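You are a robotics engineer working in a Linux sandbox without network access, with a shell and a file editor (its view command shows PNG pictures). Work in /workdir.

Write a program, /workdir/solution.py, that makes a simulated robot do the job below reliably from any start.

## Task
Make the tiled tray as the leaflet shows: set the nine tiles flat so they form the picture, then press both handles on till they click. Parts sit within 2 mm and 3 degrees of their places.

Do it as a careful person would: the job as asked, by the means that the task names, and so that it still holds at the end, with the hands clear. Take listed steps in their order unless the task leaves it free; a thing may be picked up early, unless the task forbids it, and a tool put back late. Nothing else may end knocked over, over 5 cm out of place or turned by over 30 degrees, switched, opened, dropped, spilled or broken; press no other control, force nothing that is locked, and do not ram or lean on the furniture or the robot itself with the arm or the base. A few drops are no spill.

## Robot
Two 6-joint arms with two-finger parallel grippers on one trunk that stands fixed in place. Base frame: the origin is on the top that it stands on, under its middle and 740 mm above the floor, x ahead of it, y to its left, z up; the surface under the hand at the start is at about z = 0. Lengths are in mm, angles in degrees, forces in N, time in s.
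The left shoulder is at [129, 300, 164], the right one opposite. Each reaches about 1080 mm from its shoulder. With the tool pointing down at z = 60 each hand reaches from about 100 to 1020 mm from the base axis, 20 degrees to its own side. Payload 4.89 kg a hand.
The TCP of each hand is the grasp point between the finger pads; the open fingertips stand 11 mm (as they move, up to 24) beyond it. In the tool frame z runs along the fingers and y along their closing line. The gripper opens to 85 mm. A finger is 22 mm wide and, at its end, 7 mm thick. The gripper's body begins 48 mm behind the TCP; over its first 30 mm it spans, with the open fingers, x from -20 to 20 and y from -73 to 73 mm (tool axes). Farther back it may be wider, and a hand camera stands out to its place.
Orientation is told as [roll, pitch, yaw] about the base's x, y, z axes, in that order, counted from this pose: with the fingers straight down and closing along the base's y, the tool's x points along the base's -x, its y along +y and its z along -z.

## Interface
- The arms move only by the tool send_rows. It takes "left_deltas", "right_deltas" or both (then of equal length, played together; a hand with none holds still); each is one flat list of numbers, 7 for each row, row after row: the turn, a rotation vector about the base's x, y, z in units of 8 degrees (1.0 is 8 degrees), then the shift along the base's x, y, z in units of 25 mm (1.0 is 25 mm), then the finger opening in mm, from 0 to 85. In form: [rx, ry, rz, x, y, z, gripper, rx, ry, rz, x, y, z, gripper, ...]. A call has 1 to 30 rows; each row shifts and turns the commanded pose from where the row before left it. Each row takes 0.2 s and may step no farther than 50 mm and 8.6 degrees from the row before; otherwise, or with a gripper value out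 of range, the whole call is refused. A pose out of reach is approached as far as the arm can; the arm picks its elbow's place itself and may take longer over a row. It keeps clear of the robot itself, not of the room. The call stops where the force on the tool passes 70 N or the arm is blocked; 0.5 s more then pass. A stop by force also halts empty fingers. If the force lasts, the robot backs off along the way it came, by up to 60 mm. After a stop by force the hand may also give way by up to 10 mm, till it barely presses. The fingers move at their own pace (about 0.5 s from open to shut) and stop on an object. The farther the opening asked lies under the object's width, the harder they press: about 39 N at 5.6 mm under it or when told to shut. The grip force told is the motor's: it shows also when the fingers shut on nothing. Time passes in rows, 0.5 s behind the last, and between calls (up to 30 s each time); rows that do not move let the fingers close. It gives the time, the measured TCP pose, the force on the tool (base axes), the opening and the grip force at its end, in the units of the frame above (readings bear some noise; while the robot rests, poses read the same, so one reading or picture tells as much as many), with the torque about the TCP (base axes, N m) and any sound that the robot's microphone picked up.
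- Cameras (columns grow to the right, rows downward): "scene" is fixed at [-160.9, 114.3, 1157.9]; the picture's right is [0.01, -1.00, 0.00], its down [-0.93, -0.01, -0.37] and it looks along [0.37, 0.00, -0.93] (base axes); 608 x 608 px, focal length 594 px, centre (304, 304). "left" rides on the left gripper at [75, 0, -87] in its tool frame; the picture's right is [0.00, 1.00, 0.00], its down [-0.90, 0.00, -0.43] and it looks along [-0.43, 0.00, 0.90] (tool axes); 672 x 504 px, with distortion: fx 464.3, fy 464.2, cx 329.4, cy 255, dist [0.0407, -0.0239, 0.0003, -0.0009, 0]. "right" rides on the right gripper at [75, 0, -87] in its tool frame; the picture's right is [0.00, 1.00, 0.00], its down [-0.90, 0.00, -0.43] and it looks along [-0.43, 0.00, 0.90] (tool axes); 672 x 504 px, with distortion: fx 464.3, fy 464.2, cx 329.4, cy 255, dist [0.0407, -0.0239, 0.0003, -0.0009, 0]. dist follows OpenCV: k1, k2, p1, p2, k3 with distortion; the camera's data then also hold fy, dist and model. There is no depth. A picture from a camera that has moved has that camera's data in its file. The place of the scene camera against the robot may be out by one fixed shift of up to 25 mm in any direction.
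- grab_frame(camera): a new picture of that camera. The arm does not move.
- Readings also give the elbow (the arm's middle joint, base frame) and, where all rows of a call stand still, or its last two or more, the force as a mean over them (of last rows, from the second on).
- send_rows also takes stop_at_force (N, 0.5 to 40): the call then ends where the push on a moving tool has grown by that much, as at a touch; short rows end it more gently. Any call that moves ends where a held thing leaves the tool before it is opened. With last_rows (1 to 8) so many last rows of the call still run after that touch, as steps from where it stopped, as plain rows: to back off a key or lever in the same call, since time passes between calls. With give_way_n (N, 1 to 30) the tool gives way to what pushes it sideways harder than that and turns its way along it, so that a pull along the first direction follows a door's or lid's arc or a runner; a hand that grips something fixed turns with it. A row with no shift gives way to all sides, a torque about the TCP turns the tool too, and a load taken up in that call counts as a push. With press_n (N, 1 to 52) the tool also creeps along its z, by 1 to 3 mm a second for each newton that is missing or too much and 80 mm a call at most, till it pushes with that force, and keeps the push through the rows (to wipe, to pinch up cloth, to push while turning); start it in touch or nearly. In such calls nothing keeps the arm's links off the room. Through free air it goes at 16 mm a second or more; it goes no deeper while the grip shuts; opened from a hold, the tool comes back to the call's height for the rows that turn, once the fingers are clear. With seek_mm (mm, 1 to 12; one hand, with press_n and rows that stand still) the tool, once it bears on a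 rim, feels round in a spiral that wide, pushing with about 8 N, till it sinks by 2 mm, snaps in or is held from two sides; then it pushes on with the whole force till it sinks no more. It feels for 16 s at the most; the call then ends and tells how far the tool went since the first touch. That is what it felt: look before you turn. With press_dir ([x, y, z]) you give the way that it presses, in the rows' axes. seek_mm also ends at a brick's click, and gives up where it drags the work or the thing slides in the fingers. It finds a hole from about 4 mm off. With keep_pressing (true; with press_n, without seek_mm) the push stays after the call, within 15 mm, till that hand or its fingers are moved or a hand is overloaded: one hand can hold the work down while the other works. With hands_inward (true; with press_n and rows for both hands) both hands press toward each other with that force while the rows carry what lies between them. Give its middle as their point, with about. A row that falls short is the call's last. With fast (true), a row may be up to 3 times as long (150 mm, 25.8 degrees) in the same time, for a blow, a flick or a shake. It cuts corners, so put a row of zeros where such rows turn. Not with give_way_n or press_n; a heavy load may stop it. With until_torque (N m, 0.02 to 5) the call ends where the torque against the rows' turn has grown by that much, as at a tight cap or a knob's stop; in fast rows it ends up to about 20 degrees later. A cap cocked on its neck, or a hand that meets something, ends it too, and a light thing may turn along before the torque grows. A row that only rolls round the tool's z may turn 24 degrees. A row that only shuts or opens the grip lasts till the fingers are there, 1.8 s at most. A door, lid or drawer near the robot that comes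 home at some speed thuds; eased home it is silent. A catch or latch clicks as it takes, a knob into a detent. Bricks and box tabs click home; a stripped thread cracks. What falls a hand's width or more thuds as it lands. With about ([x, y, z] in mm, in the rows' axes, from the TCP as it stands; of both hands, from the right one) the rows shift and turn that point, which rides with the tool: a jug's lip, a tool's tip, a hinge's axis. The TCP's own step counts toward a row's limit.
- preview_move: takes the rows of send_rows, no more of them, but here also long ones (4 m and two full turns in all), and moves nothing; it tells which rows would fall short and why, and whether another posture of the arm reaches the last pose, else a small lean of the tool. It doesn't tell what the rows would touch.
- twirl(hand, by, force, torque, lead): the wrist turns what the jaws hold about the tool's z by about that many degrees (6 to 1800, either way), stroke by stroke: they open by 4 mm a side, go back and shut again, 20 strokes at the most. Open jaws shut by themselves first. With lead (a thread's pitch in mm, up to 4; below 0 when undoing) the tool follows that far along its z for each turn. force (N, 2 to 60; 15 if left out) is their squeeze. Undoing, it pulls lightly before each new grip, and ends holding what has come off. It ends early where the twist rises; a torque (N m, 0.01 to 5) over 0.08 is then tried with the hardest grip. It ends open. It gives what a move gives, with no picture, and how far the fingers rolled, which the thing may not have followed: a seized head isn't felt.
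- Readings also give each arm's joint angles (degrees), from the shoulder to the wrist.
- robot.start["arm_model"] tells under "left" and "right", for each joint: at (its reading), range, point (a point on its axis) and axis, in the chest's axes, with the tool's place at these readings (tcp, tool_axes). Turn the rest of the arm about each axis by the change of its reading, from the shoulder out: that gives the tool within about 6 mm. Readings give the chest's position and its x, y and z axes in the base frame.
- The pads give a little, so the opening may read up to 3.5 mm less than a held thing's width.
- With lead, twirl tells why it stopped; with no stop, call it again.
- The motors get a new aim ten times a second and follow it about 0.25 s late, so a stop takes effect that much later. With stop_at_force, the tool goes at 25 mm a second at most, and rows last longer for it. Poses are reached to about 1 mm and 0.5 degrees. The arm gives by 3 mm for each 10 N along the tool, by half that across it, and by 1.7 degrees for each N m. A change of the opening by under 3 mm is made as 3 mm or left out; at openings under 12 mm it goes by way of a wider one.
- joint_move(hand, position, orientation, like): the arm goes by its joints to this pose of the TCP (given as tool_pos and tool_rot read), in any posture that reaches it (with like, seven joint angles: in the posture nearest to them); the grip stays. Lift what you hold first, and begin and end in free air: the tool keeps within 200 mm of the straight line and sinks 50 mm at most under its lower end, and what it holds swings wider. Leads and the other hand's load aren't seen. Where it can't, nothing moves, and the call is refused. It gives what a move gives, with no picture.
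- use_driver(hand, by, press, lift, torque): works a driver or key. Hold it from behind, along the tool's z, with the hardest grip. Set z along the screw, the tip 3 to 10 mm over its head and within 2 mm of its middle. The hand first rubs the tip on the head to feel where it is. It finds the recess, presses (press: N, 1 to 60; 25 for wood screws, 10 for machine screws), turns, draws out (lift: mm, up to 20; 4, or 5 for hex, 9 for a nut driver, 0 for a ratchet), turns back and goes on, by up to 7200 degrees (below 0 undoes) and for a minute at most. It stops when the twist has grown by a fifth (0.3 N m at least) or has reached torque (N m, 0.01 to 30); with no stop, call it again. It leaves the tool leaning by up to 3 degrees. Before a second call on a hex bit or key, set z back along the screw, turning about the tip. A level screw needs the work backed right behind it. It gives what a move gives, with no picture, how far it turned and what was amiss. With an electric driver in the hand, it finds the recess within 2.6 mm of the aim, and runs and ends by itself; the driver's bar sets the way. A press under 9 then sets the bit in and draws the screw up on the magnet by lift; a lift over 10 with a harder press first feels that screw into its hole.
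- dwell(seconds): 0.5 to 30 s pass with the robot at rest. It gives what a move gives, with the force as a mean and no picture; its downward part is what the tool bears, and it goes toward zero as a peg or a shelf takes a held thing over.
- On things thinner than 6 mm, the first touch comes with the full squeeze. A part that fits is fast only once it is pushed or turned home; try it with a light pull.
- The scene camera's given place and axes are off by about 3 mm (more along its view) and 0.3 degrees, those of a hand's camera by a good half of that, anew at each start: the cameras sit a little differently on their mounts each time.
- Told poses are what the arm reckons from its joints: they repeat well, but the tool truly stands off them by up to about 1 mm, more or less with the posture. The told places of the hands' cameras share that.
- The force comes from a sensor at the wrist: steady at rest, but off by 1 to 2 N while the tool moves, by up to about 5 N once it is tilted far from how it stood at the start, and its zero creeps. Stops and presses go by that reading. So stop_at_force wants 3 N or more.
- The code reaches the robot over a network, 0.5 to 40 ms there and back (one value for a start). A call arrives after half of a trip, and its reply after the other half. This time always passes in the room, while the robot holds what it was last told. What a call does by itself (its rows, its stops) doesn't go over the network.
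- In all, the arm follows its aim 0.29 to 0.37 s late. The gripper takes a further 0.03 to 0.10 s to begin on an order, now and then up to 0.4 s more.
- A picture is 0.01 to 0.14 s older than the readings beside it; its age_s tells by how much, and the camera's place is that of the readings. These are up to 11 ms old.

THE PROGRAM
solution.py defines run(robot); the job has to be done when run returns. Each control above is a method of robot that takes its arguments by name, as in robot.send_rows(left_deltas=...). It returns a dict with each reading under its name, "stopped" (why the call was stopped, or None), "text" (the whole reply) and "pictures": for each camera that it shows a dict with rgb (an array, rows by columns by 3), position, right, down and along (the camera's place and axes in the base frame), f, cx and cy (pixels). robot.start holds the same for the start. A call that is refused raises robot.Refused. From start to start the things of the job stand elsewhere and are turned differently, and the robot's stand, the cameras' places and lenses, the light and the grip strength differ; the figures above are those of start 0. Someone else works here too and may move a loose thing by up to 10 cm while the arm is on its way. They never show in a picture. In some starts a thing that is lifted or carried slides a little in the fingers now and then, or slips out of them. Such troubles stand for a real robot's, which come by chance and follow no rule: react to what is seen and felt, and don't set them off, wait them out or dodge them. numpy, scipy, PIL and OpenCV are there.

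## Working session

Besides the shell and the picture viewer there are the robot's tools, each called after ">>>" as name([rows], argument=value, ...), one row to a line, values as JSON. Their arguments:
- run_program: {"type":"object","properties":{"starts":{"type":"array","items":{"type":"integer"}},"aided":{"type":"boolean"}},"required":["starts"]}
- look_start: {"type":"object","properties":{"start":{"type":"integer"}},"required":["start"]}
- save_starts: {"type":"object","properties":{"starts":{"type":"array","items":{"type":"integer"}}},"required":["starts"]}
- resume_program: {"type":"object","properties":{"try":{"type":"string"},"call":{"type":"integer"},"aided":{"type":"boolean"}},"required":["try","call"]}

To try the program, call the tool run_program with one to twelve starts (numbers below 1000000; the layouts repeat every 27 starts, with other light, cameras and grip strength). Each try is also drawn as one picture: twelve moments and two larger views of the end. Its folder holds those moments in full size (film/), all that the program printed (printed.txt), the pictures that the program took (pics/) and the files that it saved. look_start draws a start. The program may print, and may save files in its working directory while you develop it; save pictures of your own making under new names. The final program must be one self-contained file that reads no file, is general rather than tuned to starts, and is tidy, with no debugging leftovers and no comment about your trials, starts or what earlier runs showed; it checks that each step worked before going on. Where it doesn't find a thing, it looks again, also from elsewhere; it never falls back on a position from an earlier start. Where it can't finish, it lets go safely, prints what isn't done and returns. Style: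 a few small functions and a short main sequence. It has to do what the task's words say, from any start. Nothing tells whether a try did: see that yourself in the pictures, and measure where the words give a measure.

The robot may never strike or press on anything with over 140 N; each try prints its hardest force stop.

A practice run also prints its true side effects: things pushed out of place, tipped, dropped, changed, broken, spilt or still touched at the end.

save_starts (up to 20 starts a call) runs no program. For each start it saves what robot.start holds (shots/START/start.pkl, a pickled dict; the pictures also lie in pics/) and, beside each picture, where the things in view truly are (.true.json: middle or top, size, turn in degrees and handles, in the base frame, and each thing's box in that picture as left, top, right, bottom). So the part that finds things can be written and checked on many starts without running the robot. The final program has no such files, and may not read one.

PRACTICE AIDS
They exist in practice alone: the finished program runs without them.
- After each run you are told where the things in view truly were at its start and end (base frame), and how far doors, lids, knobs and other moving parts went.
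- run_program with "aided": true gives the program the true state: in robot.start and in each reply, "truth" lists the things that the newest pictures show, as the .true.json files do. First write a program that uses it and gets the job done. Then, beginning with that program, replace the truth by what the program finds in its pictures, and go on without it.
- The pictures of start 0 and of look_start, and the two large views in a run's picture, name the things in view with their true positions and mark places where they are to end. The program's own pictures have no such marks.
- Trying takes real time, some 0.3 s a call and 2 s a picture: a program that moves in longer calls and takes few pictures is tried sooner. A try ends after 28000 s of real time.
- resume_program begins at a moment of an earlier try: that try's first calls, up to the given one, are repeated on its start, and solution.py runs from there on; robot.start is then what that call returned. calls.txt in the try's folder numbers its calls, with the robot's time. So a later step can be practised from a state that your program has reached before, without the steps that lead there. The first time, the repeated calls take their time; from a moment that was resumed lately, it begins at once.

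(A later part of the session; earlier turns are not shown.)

```bash
cd /workdir && cat src/b_vision.py
```

```text
# ---------------------------------------------------------------- pictures

CAMERA_AT, CAMERA_LEAN = np.array([75.0, 0.0, -87.0]), 25.5
MOUNTING = frame(*CAMERA_AT, pitch=-CAMERA_LEAN) @ frame(yaw=90)


def tip_length(opening):
    """How far the fingertips stand beyond the TCP."""
    return np.interp(opening, [0, 18, 35, 50, 60, 70, 85], [23.8, 24.0, 22.9, 20.8, 18.8, 16.3, 11.0])


def finger_boxes(opening):
    """One finger as boxes in the tool frame, each as its low and its high corner."""
    tip, pad = tip_length(opening), opening / 2
    return [((-11, pad, tip - 40), (11, pad + 7, tip)),
            ((-11, pad, tip - 40), (11, pad + 15, tip - 14)),
            ((-19, pad, tip - 70), (19, pad + 30, tip - 38))]


class View:
    """A picture from a hand camera, with its colours scaled so that the table looks standard."""

    def __init__(self, picture, tool, opening, mounting):
        self.tool, self.camera = tool, tool @ mounting
        self.focal = np.array([picture["f"], picture.get("fy", picture["f"])])
        self.centre = np.array([picture["cx"], picture["cy"]])
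        self.dist = np.array(picture.get("dist", np.zeros(5)), float)
        self.rgb = picture["rgb"].astype(np.float32)
        red, green, blue = cv2.split(blur(self.rgb, 1))
        table = (green > 1.04 * red) & (green > 1.1 * blue) & (green > 50)
        if table.mean() > 0.01:
            self.rgb *= TABLE_COLOUR / np.median(self.rgb[table], 0)
        red, green, blue = cv2.split(blur(self.rgb, 0.8))
        self.green = np.float32((red < 0.93 * green) & (blue < 0.91 * green) & (green > 35))
        self.wood = np.float32((red > 1.08 * green) & (green > 1.18 * blue) & (green > 35))
        least = np.minimum(red, green)
        self.blue = np.clip(((blue - least) / (blue + least + 20) - 0.02) / 0.12, 0, 1)
        self.open = np.ones_like(self.green)
        for box, side in itertools.product(finger_boxes(opening), (1, -1)):
            self.hide(apply(tool, corners(*box) * [1, side, 1]))

    def project(self, points):
        local = (points - self.camera[:3, 3]) @ self.camera[:3, :3]
        flat = np.clip(local[..., :2] / np.maximum(local[..., 2:], 1), -1.3, 1.3)
        x, y = flat[..., 0], flat[..., 1]
        k1, k2, p1, p2, k3 = self.dist
        r = x * x + y * y
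        gain = 1 + r * (k1 + r * (k2 + r * k3))
        bent = [x * gain + 2 * p1 * x * y + p2 * (r + 2 * x * x), y * gain + 2 * p2 * x * y + p1 * (r + 2 * y * y)]
        return np.stack(bent, -1) * self.focal + self.centre

    def on_level(self, pixels, z, camera=None):
        """Where the rays through these pixels meet the height z."""
        camera = self.camera if camera is None else camera
        flat = (np.reshape(pixels, (-1, 1, 2)) - self.centre) / self.focal
        flat = cv2.undistortPoints(flat, np.eye(3), self.dist)[:, 0]
        rays = np.c_[flat, np.ones(len(flat))] @ camera[:3, :3].T
        return camera[:3, 3] + rays * ((z - camera[2, 3]) / np.minimum(rays[:, 2], -0.05))[:, None]

    def sample(self, image, points):
        """The image's values at a grid of points in space; zero outside the picture."""
        return cv2.remap(image, np.float32(self.project(points)), None, cv2.INTER_LINEAR)

    def hide(self, points):
        """Mark what a convex body covers in the picture as not seen."""
        fill_hull(self.open, self.project(points), 0)

    def pixel_size(self, place):
        return np.linalg.norm(place[:3, 3] - self.camera[:3, 3]) / self.focal[0]


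# The table as a map: rows run along y, columns along x.
MAP_STEP, MAP_ORIGIN = 2.0, np.array([-200.0, -900.0])
MAP_POINTS = grid(np.arange(MAP_ORIGIN[0], 860, MAP_STEP), np.arange(MAP_ORIGIN[1], 900, MAP_STEP))


def on_map(points):
    return (np.asarray(points)[..., :2] - MAP_ORIGIN) / MAP_STEP


# ---------------------------------------------------------------- finding tiles

ART_SCALE, ART_HALF = 8, 85


def draw_picture():
    """The leaflet's picture over the whole board, x to the right and y downward from its middle."""
    white, sky, navy, yellow, red = (220, 212, 198), (160, 175, 198), (42, 66, 135), (220, 175, 40), (200, 62, 40)
    art = np.full((2 * ART_HALF * ART_SCALE,) * 2 + (3,), white, np.uint8)

    def shape(colour, points):
        pixels = (np.reshape(points, (-1, 2)) + ART_HALF) * ART_SCALE - 0.5
        cv2.fillPoly(art, [np.round(pixels * 16).astype(np.int32)], colour, shift=4)

    def stroke(colour, width, points):
        points = np.reshape(points, (-1, 2))
        along = np.gradient(points, axis=0)
        side = along[:, ::-1] * [1, -1] / np.linalg.norm(along, axis=1)[:, None] * width / 2
        shape(colour, np.r_[points + side, (points - side)[::-1]])

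    def disc(colour, x, y, radius):
        turn = np.linspace(0, 2 * np.pi, 40)
        shape(colour, np.c_[x + radius * np.cos(turn), y + radius * np.sin(turn)])

    def wave(start, end, y, height, period, crest):
        x = np.linspace(start, end, 200)
        return np.c_[x, y - height * np.cos(2 * np.pi * (x - crest) / period)]

    shape(sky, np.r_[wave(-80, 80, 22.9, 2.3, 23.6, 6.2), [(80, 80), (-80, 80)]])
    disc(yellow, -50.8, -50.8, 9.6)
    for turn in np.radians(np.arange(0, 360, 30)):
        stroke(yellow, 1.9, np.outer([12.2, 18.5], [np.cos(turn), np.sin(turn)]) - 50.8)
    shape(sky, [-8, -42.7, -58.7, 19.4, -8, 19.4])
    stroke(navy, 1.1, [-8, -42.7, -58.7, 19.4])
    stroke(navy, 1.1, [-58.7, 19.4, -8, 19.4])
    shape(navy, [-1.5, -49.1, 36.1, 19.3, -1.5, 19.3])
    stroke(navy, 1.9, [-4.7, -66.9, -4.7, 27])
    shape(red, [-4.7, -66.7, 16, -61.3, -4.7, -55.7])
    bird = np.array([(0, 0), (3, -4), (9.7, -3), (3, 0), (2, 8.8), (0, 4.8)])
    for x, y, size in (42.7, -59.7, 1), (57.2, -43.2, 0.76):
        shape(navy, np.r_[bird, bird[::-1] * [-1, 1]] * size + [x, y])
    shape(navy, [40.6, 27, 45.9, 16.3, 75, 12.9, 75, 27])
    for colour, top, bottom, narrow, wide in ((navy, -23.2, -17.6, 0, 5.7), (yellow, -17.6, -11.1, 3.2, 3.2),
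                                              (red, -11.1, -1.7, 3.9, 4.8), (red, 5.1, 16.4, 5.4, 6.5)):
        shape(colour, [55.5 - narrow, top, 55.5 + narrow, top, 55.5 + wide, bottom, 55.5 - wide, bottom])
    shape(yellow, [-51.3, 27, 37.2, 27, 21, 48.8, -23.8, 48.8])
    stroke(navy, 1.9, [-45.8, 31.5, 32.8, 33.7])
    for x in -12.9, 0, 12.9:
        disc(navy, x, 40.8, 2.2)
    fish = np.array([(-67.6, 0), (-64.5, 2.5), (-60, 4.2), (-55, 4.6), (-48, 3.5), (-38.5, 0.6), (-32.8, 4.6), (-35.2, 0)])
    shape(navy, np.r_[fish, fish[::-1] * [1, -1]] + [0, 57.1])
    disc(white, -63.5, 56.8, 1.2)
    stroke(white, 0.9, [-57.4, 58.1, -41, 57.6])
    stroke(white, 0.9, [-60, 54.2, -58.9, 57.1, -60, 60])
    for start, y in (36, 45.7), (27, 55.5), (-19.5, 65.2):
        stroke(navy, 1.3, wave(start, 71.9, y, 2, 18.6, 44.3))
    for colour, inner in (yellow, 73.3), (navy, 75.2):
        edge = round((ART_HALF - inner) * ART_SCALE)
        art[:edge] = art[-edge:] = art[:, :edge] = art[:, -edge:] = colour
    return blur(art.astype(np.float32), 1.5)


PICTURE = draw_picture()


def tile_face(name, points, art=PICTURE):
    """The colours of a tile's face at a grid of points in its own frame."""
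    pixels = ((points[..., :2] + np.array(CELLS[name]) * PITCH) * [1, -1] + ART_HALF) * ART_SCALE - 0.5
    return cv2.remap(art, np.float32(pixels), None, cv2.INTER_LINEAR)


FACE_GRID = grid(np.arange(-24, 24.1, 0.5), np.arange(-24, 24.1, 0.5))


def pattern(colours, seen, size):
    """A patch without its shadows and gloss: fine less coarse blur, scaled by its local strength."""
    def mean(image, sigma):
        return np.atleast_3d(blur(image * seen[..., None], sigma)) / (blur(seen, sigma)[..., None] + 1e-3)

    band = mean(colours, size) - mean(colours, 2 * size)
    strength = np.sqrt(mean((band * band).mean(2, keepdims=True), 3 * size) + 9)
    return (band * seen[..., None] / strength)[::2, ::2].ravel()


def fit_tile(view, name, place, axes):
    """Lay the tile's face over the picture.  Gives its frame and a score of up to 1."""
    face = blur(tile_face(name, FACE_GRID), max(0.3, 1.8 * view.pixel_size(place)))
    for size, free in (4, FLAT), (1.5, axes):
        seen = np.float32(view.sample(view.open, apply(place, FACE_GRID)) > 0.99)
        if seen.mean() < 0.6:
            return place, 0.0

        def shown(at):
            return pattern(view.sample(view.rgb, apply(at, FACE_GRID)), seen, size)

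        model = pattern(face, seen, size)
        place = refine(place, lambda at: shown(at) - model, free)
    found = shown(place)
    return place, float(found @ model / (np.linalg.norm(found) * np.linalg.norm(model) + 1e-6))


def score_of(fit):
    return fit[1]


def fit_any_tile(view, name, place):
    """As fit_tile, at the height and tilt expected unless the picture clearly shows others."""
    flat, score = fit_tile(view, name, place, FLAT)
    if not 0.3 < score < 0.93:
        return flat, score
    free, better = fit_tile(view, name, flat, FREE)
    return (free, better) if better > score + 0.08 and -5 < free[2, 3] - place[2, 3] < 45 else (flat, score)


def unit_rows(patches):
    patches = (patches - patches.mean(1, keepdims=True)).reshape(len(patches), -1)
    return patches / (np.linalg.norm(patches, axis=1, keepdims=True) + 1e-6)


DISC = np.array([(x, y) for x in range(-11, 12) for y in range(-11, 12) if x * x + y * y <= 130])
TURNS = np.arange(0, 360, 7.5)


def turned_faces():
    """Every tile's face in every turn, sampled on a disc of map cells."""
    art, disc = blur(PICTURE, 1.5 * ART_SCALE), np.c_[DISC * MAP_STEP, np.zeros(len(DISC))]
    points = np.array([apply(frame(yaw=-turn), disc) for turn in TURNS])
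    return {name: unit_rows(tile_face(name, points, art)) for name in CELLS}


FACES = turned_faces()


def find_tiles(view, names):
    """The named tiles that the view shows face up: {name: (frame, score)}."""
    level = MAP_POINTS + [0, 0, TILE_HEIGHT]
    colours = blur(view.sample(view.rgb, level), 0.6)
    red, _, blue = cv2.split(cv2.blur(colours, (19, 19)))
    solid = cv2.blur(view.sample(view.open * (1 - view.green), level), (19, 19)) > 0.93
    solid &= (blue > np.maximum(red / 2, 60)) & (level[..., 0] < 640)
    rows, columns = np.nonzero(solid[12:-12, 12:-12])
    if not len(rows):
        return {}
    rows, columns = rows + 12, columns + 12
    patches = unit_rows(colours[rows[:, None] + DISC[:, 1], columns[:, None] + DISC[:, 0]])
    found = {}
    for name in names:
        match = patches @ FACES[name].T
        best, spot = match.max(0), match.argmax(0)
        peaks = (best >= np.maximum(np.roll(best, 1), np.roll(best, -1))) & (best > max(0.6, best.max() - 0.15))
        fits = [fit_tile(view, name, frame(*level[rows[spot[k]], columns[spot[k]]], TURNS[k]), FLAT)
                for k in [k for k in np.argsort(-best) if peaks[k]][:4]]
        found[name] = fit_any_tile(view, name, max(fits, key=score_of)[0]) if fits else (None, 0)
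    return {name: fit for name, fit in found.items() if fit[1] > TILE_SCORE}


TILE_SCORE = 0.75


# ---------------------------------------------------------------- finding the board

def board_edges(view, place, reach):
    """Points of the board's top edge against the table: their pixels, and their edges' normals."""
    eye = apply(np.linalg.inv(place), view.camera[:3, 3])
    redness = view.rgb[..., 0] - view.rgb[..., 1]
    offsets = np.arange(-reach - 2, reach + 2.01, 0.2)
    pixels, normals = [np.zeros((0, 2))], [np.zeros((0, 3))]
    for normal in np.array([(1, 0, 0), (-1, 0, 0), (0, 1, 0), (0, -1, 0)]):
        along = normal[[1, 0, 2]]
        depth, length = abs(normal[:2]) @ BOARD / 2, abs(along[:2]) @ BOARD / 2
        if eye @ normal > depth - 3:
            continue
        line = np.arange(-length + 6, length - 5, 1.0)[:, None] * along + normal * depth + [0, 0, BOARD_TOP]
        points = apply(place, line[:, None] + offsets[:, None] * normal)
        drop = -np.gradient(blur(view.sample(redness, points), 3), axis=1)
        green, wood, seen = (view.sample(mask, points) for mask in (view.green, view.wood, view.open))
        for i in range(0, len(line), 3):
            k = 10 + drop[i, 10:-10].argmax()
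            near = slice(k - 10, k + 11)
            if green[i, k + 10] > 0.5 and wood[i, k - 10] > 0.5 and seen[i, near].min() > 0.99:
                weights = np.maximum(drop[i, near] - drop[i, k] / 3, 1e-9)
                pixels.append(view.project(weights @ points[i, near] / weights.sum())[None])
                normals.append(normal[None])
    return np.concatenate(pixels), np.concatenate(normals)


def edge_misfit(view, place, edges, camera=None):
    pixels, normals = edges
    points = apply(np.linalg.inv(place), view.on_level(pixels, BOARD_TOP, camera))
    return (points * normals).sum(1) - abs(normals[:, :2]) @ BOARD / 2


def fit_board(view, place, reach=8):
    """The board's frame from its outline, with the edge points that agree with it."""
    for reach, tolerance in (reach, 3), (3, 1.5):
        edges = board_edges(view, place, reach)
        if len(edges[0]) < 12:
            break
        errors, start = np.zeros(len(edges[0])), place
        for _ in range(3):
            weights = 1 / np.sqrt(1 + (errors / (tolerance / 3)) ** 2)
            place = refine(place, lambda at: np.r_[weights * edge_misfit(view, at, edges),
                                                   0.2 * (at - start)[:2, 3]], FLAT)
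            errors = edge_misfit(view, place, edges)
        edges = tuple(part[abs(errors) < tolerance] for part in edges)
    return place, edges


def fit_mounting(views, board):
    """The camera's frame in the tool's and the board's frame that suit all views, or None."""
    def unpack(x):
        return mounting @ frame(*x[:3], *x[3:6] / 8), nudged(board, [*x[6:8], 0, x[8] / 2, 0, 0])

    def misfit(x):
        mount, place = unpack(x)
        return np.concatenate([edge_misfit(view, place, edges, view.tool @ mount) for view, edges in shots])

    mounting = MOUNTING
    for reach in 12, 4, 3:
        for view in views:
            view.camera = view.tool @ mounting
        shots = [(view, fit_board(view, board, reach)[1]) for view in views]
        if sum(len(edges[0]) > 40 for _, edges in shots) < 3:
            return None
        weights = 1
        for _ in range(3):
            x = solve(lambda x: np.r_[weights * misfit(x), 0.4 * x[:6]], 9)
            errors = misfit(x)
            weights = 1 / np.sqrt(1 + (errors / 0.5) ** 2)
        mounting, board = unpack(x)
    return (mounting, board) if np.percentile(abs(errors), 90) < 0.7 else None


def find_board(wood, green, like):
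    """Where the maps show a wooden rectangle with table all round it, turned most like a given frame."""
    wood, green = (cv2.resize(np.float32(mask), None, fx=0.5, fy=0.5, interpolation=cv2.INTER_AREA)
                   for mask in (wood, green))
    points, best = grid(np.arange(-180, 181, 2 * MAP_STEP), np.arange(-180, 181, 2 * MAP_STEP)), (0, None)
    for yaw in yaw_of(like) + np.arange(-90, 90, 3):
        outside = (abs(apply(frame(yaw=-yaw), points)[..., :2]) - BOARD / 2).max(-1)
        rim, ring = np.float32((outside < 0) & (outside > -12)), np.float32((outside > 0) & (outside < 16))
        score = (cv2.filter2D(wood, -1, rim / rim.sum()) + cv2.filter2D(green, -1, ring / ring.sum())) / 2
        row, column = np.unravel_index(score.argmax(), score.shape)
        if score[row, column] > best[0]:
            best = score[row, column], frame(*MAP_POINTS[2 * row, 2 * column] + [1, 1, 0], yaw)
    return best[1] if best[0] > 0.75 else None


def pocket(name):
    """The frame of a seated tile in the board's."""
    return frame(*np.array(CELLS[name]) * PITCH, BOARD_TOP + TILE_HEIGHT)


def tile_body(place):
    return apply(place, corners((-TILE / 2, -TILE / 2, -TILE_HEIGHT), (TILE / 2, TILE / 2, 0)))


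# ---------------------------------------------------------------- finding handles

def handle_parts():
    """The handle as convex bodies: its bar, and each post with its taper."""
    turn = np.linspace(0, 2 * np.pi, 24, endpoint=False)
    under = HANDLE_HEIGHT - BAR[2]
    inner = corners([*(1.5 - BAR[:2] / 2), under + 1.5], [*(BAR[:2] / 2 - 1.5), HANDLE_HEIGHT - 1.5])
    rounding = corners((-1, -1, -1), (1, 1, 1)) * 0.87
    bar = (inner[:, None] + np.r_[rounding, 1.5 * np.eye(3), -1.5 * np.eye(3)]).reshape(-1, 3)
    post = np.concatenate([np.c_[radius * np.cos(turn), radius * np.sin(turn), np.full(24, z)]
                           for radius, z in ((POST_RADIUS, 0), (POST_RADIUS, 13.5), (6, under))])
    return [bar, post + [POST_X, 0, 0], post - [POST_X, 0, 0]]


HANDLE_PARTS = handle_parts()

# How a handle can rest on the table, about the middle of its outline.
RESTS = {"standing": frame(),
         "lying": frame(0, 0, 8.45, roll=94) @ frame(z=-HANDLE_HEIGHT / 2),
         "upside down": frame(z=HANDLE_HEIGHT, roll=180)}


def rest_of(place):
    return min(RESTS, key=lambda rest: abs(RESTS[rest][2, 2] - place[2, 2]))


def handle_body(place):
    return apply(place, np.concatenate(HANDLE_PARTS))


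def fit_handle(view, place, axes, widths=(4.0, 1.2, 0.5)):
    """Lay the handle's outline over the blue in the picture.  Gives its frame and a score of up to 1."""
    size = view.pixel_size(place)
    for width in widths:
        pixels, sigma = view.project(handle_body(place)), max(width / size, 1)
        low = np.maximum(pixels.min(0) - 4 * sigma - 4, 0).astype(int)
        high = np.minimum(pixels.max(0) + 4 * sigma + 4, view.blue.shape[::-1]).astype(int)
        if (high - low).min() < 10:
            return place, 0.0
        window = slice(low[1], high[1]), slice(low[0], high[0])

        def outline(at):
            fine = np.zeros((high - low)[::-1] * 3, np.uint8)
            for part in HANDLE_PARTS:
                fill_hull(fine, (view.project(apply(at, part)) - low) * 3 + 1, 255)
            return np.float32(cv2.resize(fine, tuple(high - low), interpolation=cv2.INTER_AREA)) / 255

        zone = view.open[window] * (blur(outline(place), sigma + 1) > 0.002)
        blue = cv2.morphologyEx(view.blue[window], cv2.MORPH_CLOSE, np.ones((3, 3)))
        skip = int(sigma)
        place = refine(place, lambda at: blur((outline(at) - blue) * zone, sigma)[::skip, ::skip].ravel(),
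                       axes, probe=width / 2)
    model = outline(place)
    whole = (model * zone).sum() > 0.5 * model.sum() > 0
    return place, float(whole * (np.minimum(model, blue) * zone).sum() / ((np.maximum(model, blue) * zone).sum() + 1))


HANDLE_SCORE = 0.8


def find_handles(view):
    """The handles that the view shows whole and resting on the table: [(frame, score)]."""
    level = MAP_POINTS + [0, 0, 15]
    blue = np.uint8(view.sample(view.blue * view.open, level) > 0.5)
    found = []
    for contour in cv2.findContours(blue, cv2.RETR_EXTERNAL, cv2.CHAIN_APPROX_NONE)[0]:
        centre, size, angle = cv2.minAreaRect(contour)
        if not (85 < max(size) * MAP_STEP < 170 and 8 < min(size) * MAP_STEP < 75):
            continue
        x, y = np.array(centre) * MAP_STEP + MAP_ORIGIN
        yaw = angle + (90 if size[1] > size[0] else 0)
        fits = [fit_handle(view, frame(x, y, 0, yaw + turn) @ RESTS[rest], FLAT)
                for rest, turn in (("standing", 0), ("lying", 0), ("lying", 180), ("upside down", 0))]
        found.append(max(fits, key=score_of))
    return [fit for fit in found if fit[1] > HANDLE_SCORE]
```

```bash
cd /workdir && cat log.sh build.sh src/z_debug.py ed.py; ls; sh log.sh 021 200 | head -230
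```

```text
for d in runs/$1_start*; do echo "=== $d"; grep -E "Setback|INHAND|!!|TAMP|  DOWN|PEG|PRESS|TOP|^plan|Not done|made|Error|survey" $d/printed.txt | cut -c1-${2:-200}; done
cd /workdir
cat src/a_head.py src/b_vision.py src/c_arm.py src/d_cell.py src/e_job.py > solution.py
if [ "$1" != final ]; then cat src/z_debug.py >> solution.py; fi
python3 -c "exec(open('solution.py').read())"


# ======== DEBUG
import time, pickle
np.set_printoptions(precision=2,suppress=True,linewidth=200)
KEYS={'stopped', 'text', 't', 'left_tool_pos', 'left_tool_rot', 'left_force', 'left_wrist_torque', 'left_finger_gap', 'left_grip_force', 'left_joint angles', 'left_elbow', 'right_tool_pos', 'right_tool_rot', 'right_force', 'right_wrist_torque', 'right_finger_gap', 'right_grip_force', 'right_joint angles', 'right_elbow', 'chest position', 'chest axes', 'pictures'}
def show(T): return np.round(np.r_[T[:3,3],Rotation.from_matrix(T[:3,:3]).as_euler('xyz',degrees=True)[::-1]],2)
def report(bench):
    print('survey: looks',_count['look'],'board',None if bench.board is None else show(bench.board),'missing',bench.missing())
    for n,p in bench.loose.items(): print('  ',n,show(p))
    cv2.imwrite('map%03d.png'%_count['look'],np.uint8(np.dstack([np.clip(bench.heights(3)*3,0,255),bench.table*120,bench.table*0])).transpose(1,0,2)[::-1,::-1])
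_count={'prev':0,'look':0}
def _wrap(owner,name,fmt):
    f=getattr(owner,name) if owner else globals()[name]
    def g(*a,**k):
        r=f(*a,**k); s=fmt(r,*a,**k)
        if s: print(s)
        return r
    if owner: setattr(owner,name,g)
    else: globals()[name]=g
def _prev(r,arm,path): _count['prev']+=1
_wrap(Arm,'can_follow',_prev)
_look=Arm.look
def _dlook(arm):
    _count['look']+=1
    v=_look(arm)
    pickle.dump(dict(n=_count['look'],arm=arm.name,tool=arm.tool,gap=arm.gap,mounting=arm.mounting,load=tuple(arm.load) if arm.load else None),open('look%03d.pkl'%_count['look'],'wb'))
    return v
Arm.look=_dlook
_wrap(Bench,'survey',lambda r,b: report(b))
_wrap(None,'plan',lambda r,b,name,*a,**k: f"plan {name}: "+('none' if not r else f"{r[0].name} pick {hand_pose(b.loose[name]@r[1].tool)} put {hand_pose(r[2]@r[1].tool)}")+f" previews {_count['prev']} looks {_count['look']} t {max(x.readings['t'] for x in b.arms)} cpu {time.process_time():.0f}")
_wrap(Bench,'calibrate',lambda r,b,arm: f"calibrated {arm.name} {show(np.linalg.inv(MOUNTING)@arm.mounting)} board {show(b.board)}")
_wrap(Bench,'measure_board',lambda r,b,arm,*a: f"  board by {arm.name} {show(b.board)} look {_count['look']}")
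_wrap(None,'pick_up',lambda r,b,arm,name,grip: f"  picked {name} gap {arm.gap} dz {(arm.load.held-grip.tool)[:3,3]}")
def _fp(r,view,name,place):
    s=(fit_handle(view,r if r is not None else place,FLAT,(0.5,)) if name in HANDLES else fit_tile(view,name,r if r is not None else place,FLAT))[1]
    return f"    fit {name} look {_count['look']} {None if r is None else show(np.linalg.inv(place)@r)} {s:.2f}"
_wrap(None,'fit_part',_fp)
_aim=take_aim
def take_aim(bench,arm,seat):
    b=bench.board; r=_aim(bench,arm,seat); print('  aim board',show(np.linalg.inv(b)@bench.board)[[0,1,3]],'held',show(arm.load.held)); return r
def _send(r,arm,*a,**k):
    x=[l for l in arm.readings['text'].splitlines() if not l.startswith(('left','right','chest','t:','stops so far')) and 'changed by as much as was asked' not in l]
    if x: return f"   !! t {arm.readings['t']} {arm.name} {arm.pose} gap {arm.gap} {x}"
_wrap(Arm,'send',_send)
def sub(f,a,b,n=1):
    s=open(f).read(); assert s.count(a)>=1,(f,a); open(f,'w').write(s.replace(a,b) if n==0 else s.replace(a,b,n))
def between(f,a,b,new):
    s=open(f).read(); i=s.index(a); j=s.index(b,i); open(f,'w').write(s[:i]+new+s[j:])
A,B,C,D,J,Z=['/workdir/src/'+f+'.py' for f in ('a_head','b_vision','c_arm','d_cell','e_job','z_debug')]
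art.png
asm.py
build.sh
cal9.pkl
col.py
dev.py
ed.py
exp.sh
explib.py
full.py
lay.py
lay2.py
layouts.pkl
log.sh
off.py
pics
runs
shots
solution.py
src
start0
t1.py
t10.py
t11.py
t12.py
t13.py
t14.py
t15.py
t16.py
t17.py
t18.py
t2.py
t3.py
t4.py
t5.py
t6.py
t7.py
t8.py
t9.py
vis.py
x1.py
x2.py
x3.py
x4.py
=== runs/021_start1
survey: looks 8 board [321.  49.   0.  -6.   0.   0.] missing []
plan sun: left pick [123.01  18.05  21.5  -20.     0.  ] put [272.5 108.9  35.5  84.    0. ] previews 12 looks 8 t 81.1 cpu 41
  INHAND [(array([-0.2 , -0.78,  1.15, -0.04,  0.39, -0.12]), 0.96)]
  DOWN True [-0.48 -0.44  3.7   0.03  0.2 ] [ 0.  -0.6  1. ]
  TAMP sun True [-0.37  0.01  0.14  0.   -0.2 ]
plan swallow: left pick [382.05 260.01  21.5  -29.07   0.  ] put [378.92 100.45  35.5   -4.6    0.  ] previews 24 looks 18 t 145.7 cpu 44
  INHAND [(array([ 0.4 ,  0.44,  0.15, -0.26, -0.77,  0.  ]), 0.944)]
  DOWN True [-0.03  0.44  2.4   0.18 -0.  ] [ 0.1 -0.7  0.5]
  TAMP swallow True [-0.61  0.25 -0.06 -0.09 -0.2 ]
plan flag: left pick [333.29 536.42  21.5   88.63   0.  ] put [324.99 104.82  35.5   -4.61   0.  ] previews 29 looks 21 t 177.6 cpu 46
  INHAND [(array([-0.23,  0.27,  1.15,  0.05,  0.85,  0.43]), 0.971)]
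  DOWN True [ 0.46  1.18  3.39 -0.25  0.1 ] [0.2 0.4 0.8]
  TAMP flag True [-0.02  0.47  0.04  0.03 -0.4 ]
plan foresail: left pick [  78.9  -234.21   21.5    12.66    0.  ] put [266.29  54.91  35.5  -94.63   0.  ] previews 34 looks 24 t 210.9 cpu 48
  INHAND [(array([ 0.14, -1.19, -0.35, -0.12,  0.22,  0.75]), 0.95)]
  DOWN True [-0.16 -0.07  3.5   0.17  0.  ] [ 0.9 -0.1  0.8]
  TAMP foresail True [ 0.56 -0.16  0.04  0.05 -0.3 ]
plan lighthouse: right pick [156.24 299.33  21.5  -17.05   0.  ] put [374.91  45.99  35.5   -4.45   0.  ] previews 45 looks 27 t 253.8 cpu 51
  INHAND [(array([0.03, 0.23, 1.34, 0.67, 0.04, 0.85]), 0.946)]
  DOWN True [-0.4  -0.34  8.5   0.02 -0.2 ] [ 0.1  1.2 -0.3]
  TAMP lighthouse True [-0.36  0.32  0.64  0.16  0.  ]
plan mainsail: left pick [444.   362.68  21.5   -2.27   0.  ] put [320.93  50.32  35.5  175.44   0.  ] previews 58 looks 37 t 330.9 cpu 54
  INHAND [(array([-0.38, -0.51,  0.3 , -0.03, -0.47,  0.37]), 0.967)]
  DOWN True [ 0.18 -0.28  9.6  -0.03 -0.2 ] [ 0.1 -0.8 -0.3]
  TAMP mainsail True [-0.3  -0.1   0.34 -0.03  0.2 ]
plan sardine: left pick [ 309.17 -116.92   21.5    22.92    0.  ] put [261.45   0.22  35.5   85.33   0.  ] previews 64 looks 41 t 374.4 cpu 57
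  INHAND [(array([-0.47, -0.14,  0.56, -0.05, -0.8 ,  0.43]), 0.966)]
  DOWN True [ 0.34  0.74  7.3  -0.31  0.3 ] [-0.1 -0.5  0.5]
  TAMP sardine True [-0.32 -0.43  0.24 -0.11 -0.1 ]
plan wave: left pick [321.21 355.74  21.5   58.74   0.  ] put [370.15  -8.68  35.5  -94.69   0.  ] previews 69 looks 44 t 407.8 cpu 58
  INHAND [(array([ 0.39,  0.52,  1.12, -0.12,  0.32,  0.33]), 0.961)]
  DOWN True [ 0.39  0.1   2.7   0.16 -0.1 ] [ 0.4 -1.2  0.5]
  TAMP wave True [-0.24  0.72 -0.06 -0.29  0.1 ]
plan hull: left pick [124.28 -89.83  21.5  -72.2    0.  ] put [316.13  -4.25  35.5   -4.71   0.  ] previews 74 looks 47 t 441.2 cpu 60
  INHAND [(array([-0.76,  0.17,  1.54,  0.1 ,  0.66,  1.26]), 0.972)]
  DOWN True [-0.27 -0.11  8.9   0.14 -0.  ] [-1.3  0.   4.2]
  TAMP hull True [-0.76 -0.22 -0.06  0.11 -0.  ]
plan first handle: none previews 99 looks 51 t 474.6 cpu 64
plan first handle: left pick [ 259.38 -347.34   26.99  -81.14  -15.  ] put [ 308.02 -254.39   26.99 -149.57  -15.  ] previews 101 looks 51 t 474.6 cpu 65
plan first handle: right pick [ 345.96 -248.29   28.6   -59.57  -24.  ] put [ 272.81 -241.96   20.1    78.6    70.  ] previews 129 looks 53 t 516.2 cpu 68
   !! t 538.3 right [ 198.7  -194.     47.8    51.77   51.8 ] gap 9.9 ['stopped in row 22 (right hand): the held thing left the tool; the commanded pose is now the measured one']
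Setback: the right arm stopped on its way: stopped in row 22 (right hand): the held thing left the tool; the commanded pose is now the measured one
survey: looks 55 board [320.11  50.3    0.    -4.58   0.     0.  ] missing []
plan first handle: left pick [ 178.62 -166.07   28.6    28.54  -24.  ] put [ 266.51 -147.45   20.1   -61.25   70.  ] previews 136 looks 56 t 559.3 cpu 71
   !! t 583.9 left [ 266.8  -147.8    45.5   -61.05   69.6 ] gap 17.6 ['the right upper arm leant on something, up to 5 N']
Setback: the left arm stopped on its way: None
    raise Setback(f"the {self.name} arm stopped on its way: {self.readings['stopped']}")
<run_path>.Setback: the left arm stopped on its way: None
    raise Setback(f"the {self.name} arm stopped on its way: {self.readings['stopped']}")
<run_path>.Setback: the left arm stopped on its way: None
=== runs/021_start12
survey: looks 8 board [329. 193.   0. -93.   0.   0.] missing []
plan sun: left pick [283.48 -14.39  21.5  -60.88   0.  ] put [386.28 244.57  35.5   -3.     0.  ] previews 12 looks 8 t 88.3 cpu 48
  INHAND [(array([ 0.11, -0.64,  1.9 , -0.1 ,  0.22, -0.47]), 0.964)]
  DOWN True [-0.15 -0.58  5.04 -0.24 -0.2 ] [-0.1 -0.1  0.8]
  TAMP sun True [ 0.57 -0.7   0.14 -0.14  0.2 ]
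plan swallow: left pick [445.42 517.68  21.5   43.47   0.  ] put [380.63 136.17  35.5  176.74   0.  ] previews 24 looks 18 t 152.3 cpu 51
  INHAND [(array([-0.13,  0.22,  1.34,  0.  , -0.89,  0.39]), 0.944)]
  DOWN True [ 0.43  0.12  4.1  -0.13  0.  ] [ 0.2 -0.2  0.8]
  TAMP swallow True [-0.56 -0.13  3.74 -0.1   0.1 ]
  TAMP swallow True [ 0.14  0.07  3.94  0.   -0.1 ]
  TAMP swallow True [0.04 0.17 0.04 0.   0.  ]
plan flag: none previews 88 looks 21 t 214.5 cpu 57
plan flag: left pick [241.01 425.14  23.19  26.23  45.  ] put [ 415.36  658.55   23.19 -174.34   45.  ] previews 95 looks 21 t 214.5 cpu 58
Setback: the left arm stopped on its way: None
    raise Setback(f"the {self.name} arm stopped on its way: {self.readings['stopped']}")
<run_path>.Setback: the left arm stopped on its way: None
    raise Setback(f"the {self.name} arm stopped on its way: {self.readings['stopped']}")
<run_path>.Setback: the left arm stopped on its way: None
=== runs/021_start2
survey: looks 8 board [ 173. -191.    0.  -93.    0.    0.] missing []
plan sun: left pick [ 320.83 -226.76   21.5   -95.      0.  ] put [ 230.28 -139.43   35.5    -3.      0.  ] previews 12 looks 8 t 79.9 cpu 39
  INHAND [(array([-0.  , -0.41,  1.63,  0.19, -0.11, -0.14]), 0.971)]
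  DOWN True [-0.39  0.2   4.01 -0.14 -0.3 ] [-0.8 -0.2  0.5]
  TAMP sun True [-0.31 -0.41  0.74  0.22  0.  ]
plan swallow: left pick [286.17  74.2   21.5  -20.15   0.  ] put [ 225.8  -248.25   35.5   -91.42    0.  ] previews 24 looks 18 t 143.7 cpu 42
  INHAND [(array([-0.03,  0.18,  0.56,  0.22, -0.55, -0.26]), 0.929)]
  DOWN True [ 0.23 -0.23  3.9   0.12 -0.1 ] [ 0.  -0.7  1.2]
  TAMP swallow True [-0.   -0.27  0.64 -0.06 -0.  ]
plan flag: left pick [401.32  36.84  21.5    6.77   0.  ] put [ 226.78 -193.95   35.5    88.66    0.  ] previews 29 looks 21 t 175.1 cpu 44
  INHAND [(array([-0.02, -0.04,  0.58,  0.15, -0.99,  0.41]), 0.96)]
  DOWN True [ 0.31  0.52  4.   -0.2  -0.1 ] [-1.4  0.   1.1]
  TAMP flag True [ 0.16 -0.69  0.74  0.1  -0.2 ]
plan foresail: left pick [ 236.96 -398.87   21.5   -26.06    0.  ] put [ 173.79 -138.19   35.5   178.7     0.  ] previews 34 looks 24 t 209.5 cpu 46
  INHAND [(array([-0.18, -1.57, -0.58,  0.17,  0.7 ,  0.38]), 0.933)]
  DOWN True [-0.49  0.38  3.   -0.38 -0.2 ] [-0.4  0.2  1.1]
  TAMP foresail True [-0.18  0.02  0.44  0.21  0.1 ]
plan lighthouse: left pick [394.24 267.29  21.5  -75.43   0.  ] put [ 170.99 -246.59   35.5    -1.41    0.  ] previews 39 looks 27 t 243.9 cpu 48
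  INHAND [(array([-0.06, -0.36,  1.01,  0.27, -0.5 ,  0.37]), 0.944)]
  DOWN True [-0.02 -0.17  4.4   0.22  0.3 ] [-0.3 -0.4  0.7]
  TAMP lighthouse True [ 0.04 -0.1   0.74  0.06  0.  ]
plan mainsail: left pick [401.37 131.28  21.5   20.77   0.  ] put [ 172.95 -192.11   35.5    88.64    0.  ] previews 44 looks 30 t 278.9 cpu 50
  INHAND [(array([ 0.23, -0.15,  0.8 ,  0.32, -0.47,  0.4 ]), 0.963)]
  DOWN True [-0.61  0.45  9.2   0.21 -0.1 ] [-1.1 -0.3  0.9]
  TAMP mainsail True [ 0.17  0.41  0.34 -0.03 -0.1 ]
plan sardine: right pick [ 448.58 -213.37   21.5     1.85    0.  ] put [ 119.45 -136.32   35.5   178.63    0.  ] previews 50 looks 33 t 323.5 cpu 52
Setback: the sardine isn't where it was
survey: looks 42 board [ 172.67 -191.99    0.    -91.48    0.      0.  ] missing []
plan sardine: right pick [ 396.36 -148.7    21.5     1.04    0.  ] put [ 119.63 -135.56   35.5   178.42    0.  ] previews 62 looks 43 t 369.8 cpu 56
  INHAND [(array([-0.14,  0.36,  0.88, -0.21,  0.16, -0.18]), 0.945)]
  DOWN True [-0.08  0.05  2.6   0.12  0.  ] [-0.3  0.4  0.8]
  TAMP sardine True [-0.4  -0.01  0.34  0.23  0.3 ]
plan wave: left pick [304.21 210.63  21.5  -57.69   0.  ] put [ 116.78 -244.65   35.5    -1.53    0.  ] previews 68 looks 46 t 414.7 cpu 58
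  INHAND [(array([ 0.02,  0.13,  0.68, -0.08, -0.03,  0.07]), 0.976)]
  DOWN True [ 0.29 -0.52  3.6   0.15  0.2 ] [ 0.1 -0.3  1. ]
  TAMP wave True [-0.51 -0.53  0.54  0.12 -0.2 ]
plan hull: left pick [320.87 -42.28  21.5  -13.09   0.  ] put [ 118.06 -190.49   35.5   178.68    0.  ] previews 74 looks 50 t 458.0 cpu 60
  INHAND [(array([ 0.01,  1.19,  1.91, -0.32,  0.1 ,  0.23]), 0.952)]
  DOWN True [ 0.03 -0.23 11.16 -0.44 -0.1 ] [ 0.  -0.1  0.3]
Setback: there is no way to the hull
survey: looks 53 board [ 172.55 -191.74    0.    -91.32    0.      0.  ] missing []
  TAMP hull True [-0.24  0.89  0.54 -0.05 -0.2 ]
plan first handle: left pick [ 329.63 -343.74   28.6   -78.28  -24.  ] put [ 383.92 -203.19   20.1  -124.02   70.  ] previews 84 looks 56 t 505.6 cpu 66
Setback: the left arm stopped on its way: None
    raise Setback(f"the {self.name} arm stopped on its way: {self.readings['stopped']}")
<run_path>.Setback: the left arm stopped on its way: None
    raise Setback(f"the {self.name} arm stopped on its way: {self.readings['stopped']}")
<run_path>.Setback: the left arm stopped on its way: None
=== runs/021_start3
survey: looks 8 board [ 345. -127.    0.  -90.    0.    0.] missing []
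plan sun: right pick [ 417.08 -299.03   21.5    55.4     0.  ] put [399.5 -72.5  35.5  -0.    0. ] previews 13 looks 8 t 99.1 cpu 42
  INHAND [(array([ 0.24, -0.05, -1.27,  0.22,  0.11, -0.56]), 0.965)]
  DOWN True [-0.05  0.27  1.61  0.1  -0.1 ] [-0.1  0.1  0.7]
  TAMP sun True [ 0.24  0.01  0.44  0.24 -0.1 ]
plan swallow: right pick [108.67  58.    21.5    6.03   0.  ] put [ 397.69 -179.29   35.5   -91.04    0.  ] previews 25 looks 18 t 163.4 cpu 45
  INHAND [(array([-0.57, -0.06,  0.29,  0.17, -0.02, -0.09]), 0.926)]
  DOWN True [ 0.43 -0.21  3.2   0.07  0.  ] [-0.4 -0.2  1. ]
  TAMP swallow True [ 0.17 -0.08  0.34 -0.07  0.  ]
plan flag: right pick [224.41  83.68  21.5   24.93   0.  ] put [ 398.22 -124.33   35.5   -90.93    0.  ] previews 30 looks 21 t 195.8 cpu 47
  INHAND [(array([-0.43, -0.2 , -3.57,  0.29,  0.82, -0.09]), 0.966)]
  DOWN True [-0.6  -0.48  0.69  0.27  0.1 ] [-0.2  0.   0.9]
  TAMP flag True [ 0.17 -0.29  0.34 -0.19 -0.1 ]
plan foresail: left pick [ 178.65 -222.61   21.5    -5.15    0.  ] put [344.9  -68.96  35.5  178.99   0.  ] previews 36 looks 24 t 241.6 cpu 48
  INHAND [(array([ 0.37, -0.93, -5.91,  0.16,  0.21, -0.24]), 0.93)]
  DOWN True [ 0.52  0.    3.9  -0.01 -0.2 ] [-1.  -0.4  0.9]
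  TAMP foresail True [ 0.82 -0.02  0.44 -0.17  0.1 ]
plan lighthouse: left pick [427.69  98.3   21.5  -80.53   0.  ] put [ 342.91 -179.17   35.5   179.07    0.  ] previews 48 looks 34 t 311.5 cpu 52
  INHAND [(array([ 0.5 ,  0.32,  0.74,  0.09,  0.46, -0.29]), 0.942)]
  DOWN True [-0.03 -0.45  3.5  -0.08 -0.1 ] [ 0.  -0.4  0.6]
  TAMP lighthouse True [ 0.2   0.09  0.44 -0.19  0.  ]
plan mainsail: left pick [322.94 265.66  21.5  -33.33   0.  ] put [ 343.18 -124.29   35.5    89.19    0.  ] previews 53 looks 37 t 345.0 cpu 54
  INHAND [(array([-0.49, -0.59, -6.63, -0.03, -0.57,  0.32]), 0.97)]
  DOWN True [ 0.7   0.48  2.53 -0.05  0.4 ] [-0.2 -0.1  0.9]
  TAMP mainsail True [0.42 0.7  0.44 0.19 0.1 ]
plan sardine: left pick [ 131.51 -304.68   21.5  -104.98    0.  ] put [289.74 -68.95  35.5  -90.89   0.  ] previews 58 looks 40 t 379.3 cpu 55
Setback: the left arm stopped on its way: None
survey: looks 42 board [ 343.38 -124.3     0.    -90.89    0.      0.  ] missing []
plan sardine: none previews 141 looks 43 t 397.4 cpu 59
plan sardine: left pick [ 130.3  -299.73   23.64 -104.56  -15.  ] put [ 128.01 -115.     23.64  -68.36  -15.  ] previews 143 looks 43 t 397.4 cpu 60
plan sardine: left pick [ 130.   -120.     21.5    21.64    0.  ] put [289.97 -68.93  35.5   -0.86   0.  ] previews 147 looks 44 t 422.7 cpu 60
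  INHAND [(array([-0.58, -0.58, -4.22, -0.08, -1.08,  0.37]), 0.963)]
  DOWN True [ 0.27 -0.12  4.29 -0.03  0.2 ] [ 0.1 -0.4  1.2]
  TAMP sardine True [-0.15 -1.17  0.44 -0.05  0.1 ]
plan wave: left pick [325.98 166.34  21.5   -9.94   0.  ] put [ 288.16 -177.41   35.5    -1.05    0.  ] previews 152 looks 47 t 453.8 cpu 62
   !! t 468.2 left [314.6 -86.7  58.   -3.2  -0.1] gap 42.1 ['stopped in row 8 (left hand): the held thing left the tool; the commanded pose is now the measured one']
Setback: the left arm stopped on its way: stopped in row 8 (left hand): the held thing left the tool; the commanded pose is now the measured one
survey: looks 49 board [ 343.65 -123.91    0.    -91.05    0.      0.  ] missing []
plan wave: none previews 156 looks 50 t 477.3 cpu 64
plan wave: left pick [333.04   1.85  38.2   88.69  54.08] put [296.64 123.65  24.94  12.37  55.  ] previews 158 looks 50 t 477.3 cpu 65
plan wave: left pick [280.   120.    21.5  -77.63   0.  ] put [ 287.85 -177.74   35.5    -0.93    0.  ] previews 162 looks 51 t 502.7 cpu 65
  INHAND [(array([-0.4 , -0.3 ,  0.07,  0.01, -0.2 ,  0.07]), 0.971)]
  DOWN True [-0.25 -0.35  3.8  -0.12  0.  ] [-0.3  0.2  1.2]
  TAMP wave True [-0.08 -0.12  0.34 -0.02  0.2 ]
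plan hull: right pick [ 395.3 -426.8   21.5  -44.2    0. ] put [ 288.73 -123.68   35.5    -0.68    0.  ] previews 168 looks 54 t 549.7 cpu 67
  INHAND [(array([ 0.15,  0.69,  0.01, -0.28, -0.29,  1.14]), 0.952)]
  DOWN True [ 0.27  1.35  9.2   0.01 -0.3 ] [-0.1 -0.3  0.7]
  TAMP hull True [-0.   -0.05  0.44 -0.21 -0.1 ]
plan first handle: none previews 173 looks 59 t 592.5 cpu 70
plan first handle: none previews 173 looks 59 t 592.5 cpu 70
Setback: no arm can take the first handle
survey: looks 60 board [ 343.7  -123.96    0.    -90.79    0.      0.  ] missing []
plan first handle: right pick [ 256.96 -497.23   28.6    78.77  -24.  ] put [ 340.98 -396.44   20.1   -64.15   70.  ] previews 210 looks 61 t 617.3 cpu 77
plan first handle: right pick [ 370.   -360.     45.46   25.85    0.  ] put [ 342.08 -230.95   59.46   -0.77    0.  ] previews 215 looks 63 t 650.9 cpu 78
  TOP 9.800000000000146 [-3.19  0.04  9.8   0.35  0.2 ]
  PEG [0. 0. 0. 0. 0.] [-0.09  0.04  1.2  -0.15 -0.2 ]
   !! t 687.3 right [ 342.8 -231.7   80.2   -0.5    0. ] gap 0.0 ['heard: snap']
  PRESS 15 [ 0.5  -0.26  0.4   0.25  0.  ] snap
plan second handle: right pick [ 105.56  190.4    28.6  -150.66  -24.  ] put [115.81 164.36  20.1   43.36  70.  ] previews 222 looks 66 t 691.9 cpu 80
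plan second handle: right pick [130.   120.    45.46 133.36   0.  ] put [345.43 -16.99  59.46 179.3    0.  ] previews 227 looks 68 t 724.5 cpu 82
  TOP 9.800000000000175 [ 3.15 -0.26  9.8  -0.22  0.  ]
  DOWN [ 0.85 -0.06  9.9  -0.22  0.  ]
  PEG [0. 0. 0. 0. 0.] [-0.95 -0.76  6.1   0.18  0.1 ]
  DOWN [ 1.75 -0.26 10.1  -0.32  0.  ]
  PEG [1.7 0.  0.  0.  0. ] [ 0.85 -0.26  9.8   0.08  0.3 ]
  DOWN [0.25 0.94 9.9  0.08 0.1 ]
  PEG [0.85 1.47 0.   0.   0.  ] [-0.65  0.04  4.5  -0.42 -0.4 ]
   !! t 779.1 right [347.2 -16.1  80.4 179.1   0.1] gap 0.0 ['heard: snap']
  PRESS 15 [0.85 0.65 0.6  0.08 0.1 ] snap
The tray is made.
=== runs/021_start4
survey: looks 8 board [257. -99.   0. -12.   0.   0.] missing []
plan sun: none previews 40 looks 8 t 80.8 cpu 39
plan sun: left pick [  66.   -286.9    23.64  -68.4   -15.  ] put [365.32  92.66  23.64 -29.6  -15.  ] previews 52 looks 8 t 80.8 cpu 42
plan sun: left pick [370.   90.   21.5 -29.6   0. ] put [ 210.81  -32.02   35.5  -102.31    0.  ] previews 62 looks 15 t 137.5 cpu 43
  INHAND [(array([-0.09,  0.44,  1.32,  0.56, -0.4 ,  0.07]), 0.946)]
  DOWN True [ 0.11 -0.13  3.2  -0.28  0.  ] [-0.3 -1.2  0.9]
  TAMP sun True [ 0.19  0.42 -0.36  0.01  0.2 ]
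plan swallow: left pick [551.56 154.24  21.5  -31.07   0.  ] put [ 317.3   -55.26   35.5  -102.31    0.  ] previews 67 looks 18 t 168.8 cpu 45
  INHAND [(array([-0.19,  0.47, -4.52,  0.51, -0.45,  0.13]), 0.942)]
  DOWN True [-0.34  0.12  4.24  0.13  0.  ] [ 0.3 -1.3  1. ]
  TAMP swallow True [-0.34  0.12 -0.06  0.06  0.  ]
plan flag: left pick [ 75.73 111.73  21.5  -39.69   0.  ] put [264.1  -43.65  35.5  -12.36   0.  ] previews 72 looks 21 t 201.7 cpu 47
  INHAND [(array([-0.26, -0.15,  0.94,  0.07,  1.13,  0.07]), 0.967)]
  DOWN True [ 0.56 -0.1   2.9  -0.07  0.3 ] [ 0.4 -0.9  1.4]
  TAMP flag True [-0.17  0.29 -0.06 -0.12  0.1 ]
plan foresail: left pick [ 255.76 -378.26   21.5   -28.07    0.  ] put [ 199.15  -85.44   35.5  -102.38    0.  ] previews 77 looks 24 t 234.1 cpu 49
  INHAND [(array([-0.47, -1.87, -1.11,  0.09,  0.03,  1.07]), 0.923)]
  DOWN True [ 0.47 -0.34  3.4   0.01  0.1 ] [-0.1  0.2  1.5]
  TAMP foresail True [ 0.75  0.05  0.04 -0.01  0.2 ]
plan lighthouse: left pick [326.86 232.21  21.5  -12.04   0.  ] put [ 305.7  -108.07   35.5    77.81    0.  ] previews 82 looks 27 t 267.2 cpu 51
  INHAND [(array([ 0.17, -0.13,  1.38,  0.16, -0.2 ,  0.29]), 0.927)]
  DOWN True [0.35 0.21 4.82 0.14 0.1 ] [-0.7 -0.6  1.7]
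  TAMP lighthouse True [ 0.7   0.26 -0.16 -0.37 -0.1 ]
plan mainsail: left pick [239.86 177.82  21.5   15.31   0.  ] put [ 252.56  -97.02   35.5  -102.33    0.  ] previews 87 looks 30 t 302.4 cpu 52
Setback: the mainsail isn't where it was
survey: looks 32 board [252.56 -97.02   0.   -12.33   0.     0.  ] missing []
plan mainsail: right pick [241.78 273.76  21.5  109.12   0.  ] put [252.52 -97.02  35.5  -12.38   0.  ] previews 93 looks 33 t 326.8 cpu 55
  INHAND [(array([-0.2 , -0.01, -2.91,  0.04,  1.31, -0.2 ]), 0.97)]
  DOWN True [-0.39 -0.19  4.69  0.24  0.1 ] [ 0.2 -0.7  1. ]
  TAMP mainsail True [ 0.09 -0.34  0.34  0.15 -0.2 ]
plan sardine: left pick [ 220.61 -273.6    21.5   -69.87    0.  ] put [ 187.11 -138.64   35.5    77.65    0.  ] previews 106 looks 43 t 404.4 cpu 58
   !! t 428.6 left [ 210.1 -231.5   53.8  -22.    -0.3] gap 42.3 ['stopped in row 8 (left hand): the held thing left the tool; the commanded pose is now the measured one']
Setback: the left arm stopped on its way: stopped in row 8 (left hand): the held thing left the tool; the commanded pose is now the measured one
survey: looks 46 board [252.34 -97.13   0.   -12.3    0.     0.  ] missing []
plan sardine: left pick [ 215.24 -246.49   21.5   -39.78    0.  ] put [ 187.64 -138.48   35.5    77.66    0.  ] previews 113 looks 47 t 437.6 cpu 60
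  INHAND [(array([ 0.02, -0.15,  0.81, -0.14, -0.87,  0.23]), 0.964)]
  DOWN True [ 0.28  0.38  3.4   0.17 -0.3 ] [-0.3 -0.1  1.5]
  TAMP sardine True [ 0.04 -0.09 -0.26  0.04  0.1 ]
plan wave: left pick [194.81  95.24  21.5  -57.78   0.  ] put [ 293.84 -161.71   35.5  -102.34    0.  ] previews 118 looks 50 t 470.9 cpu 61
```

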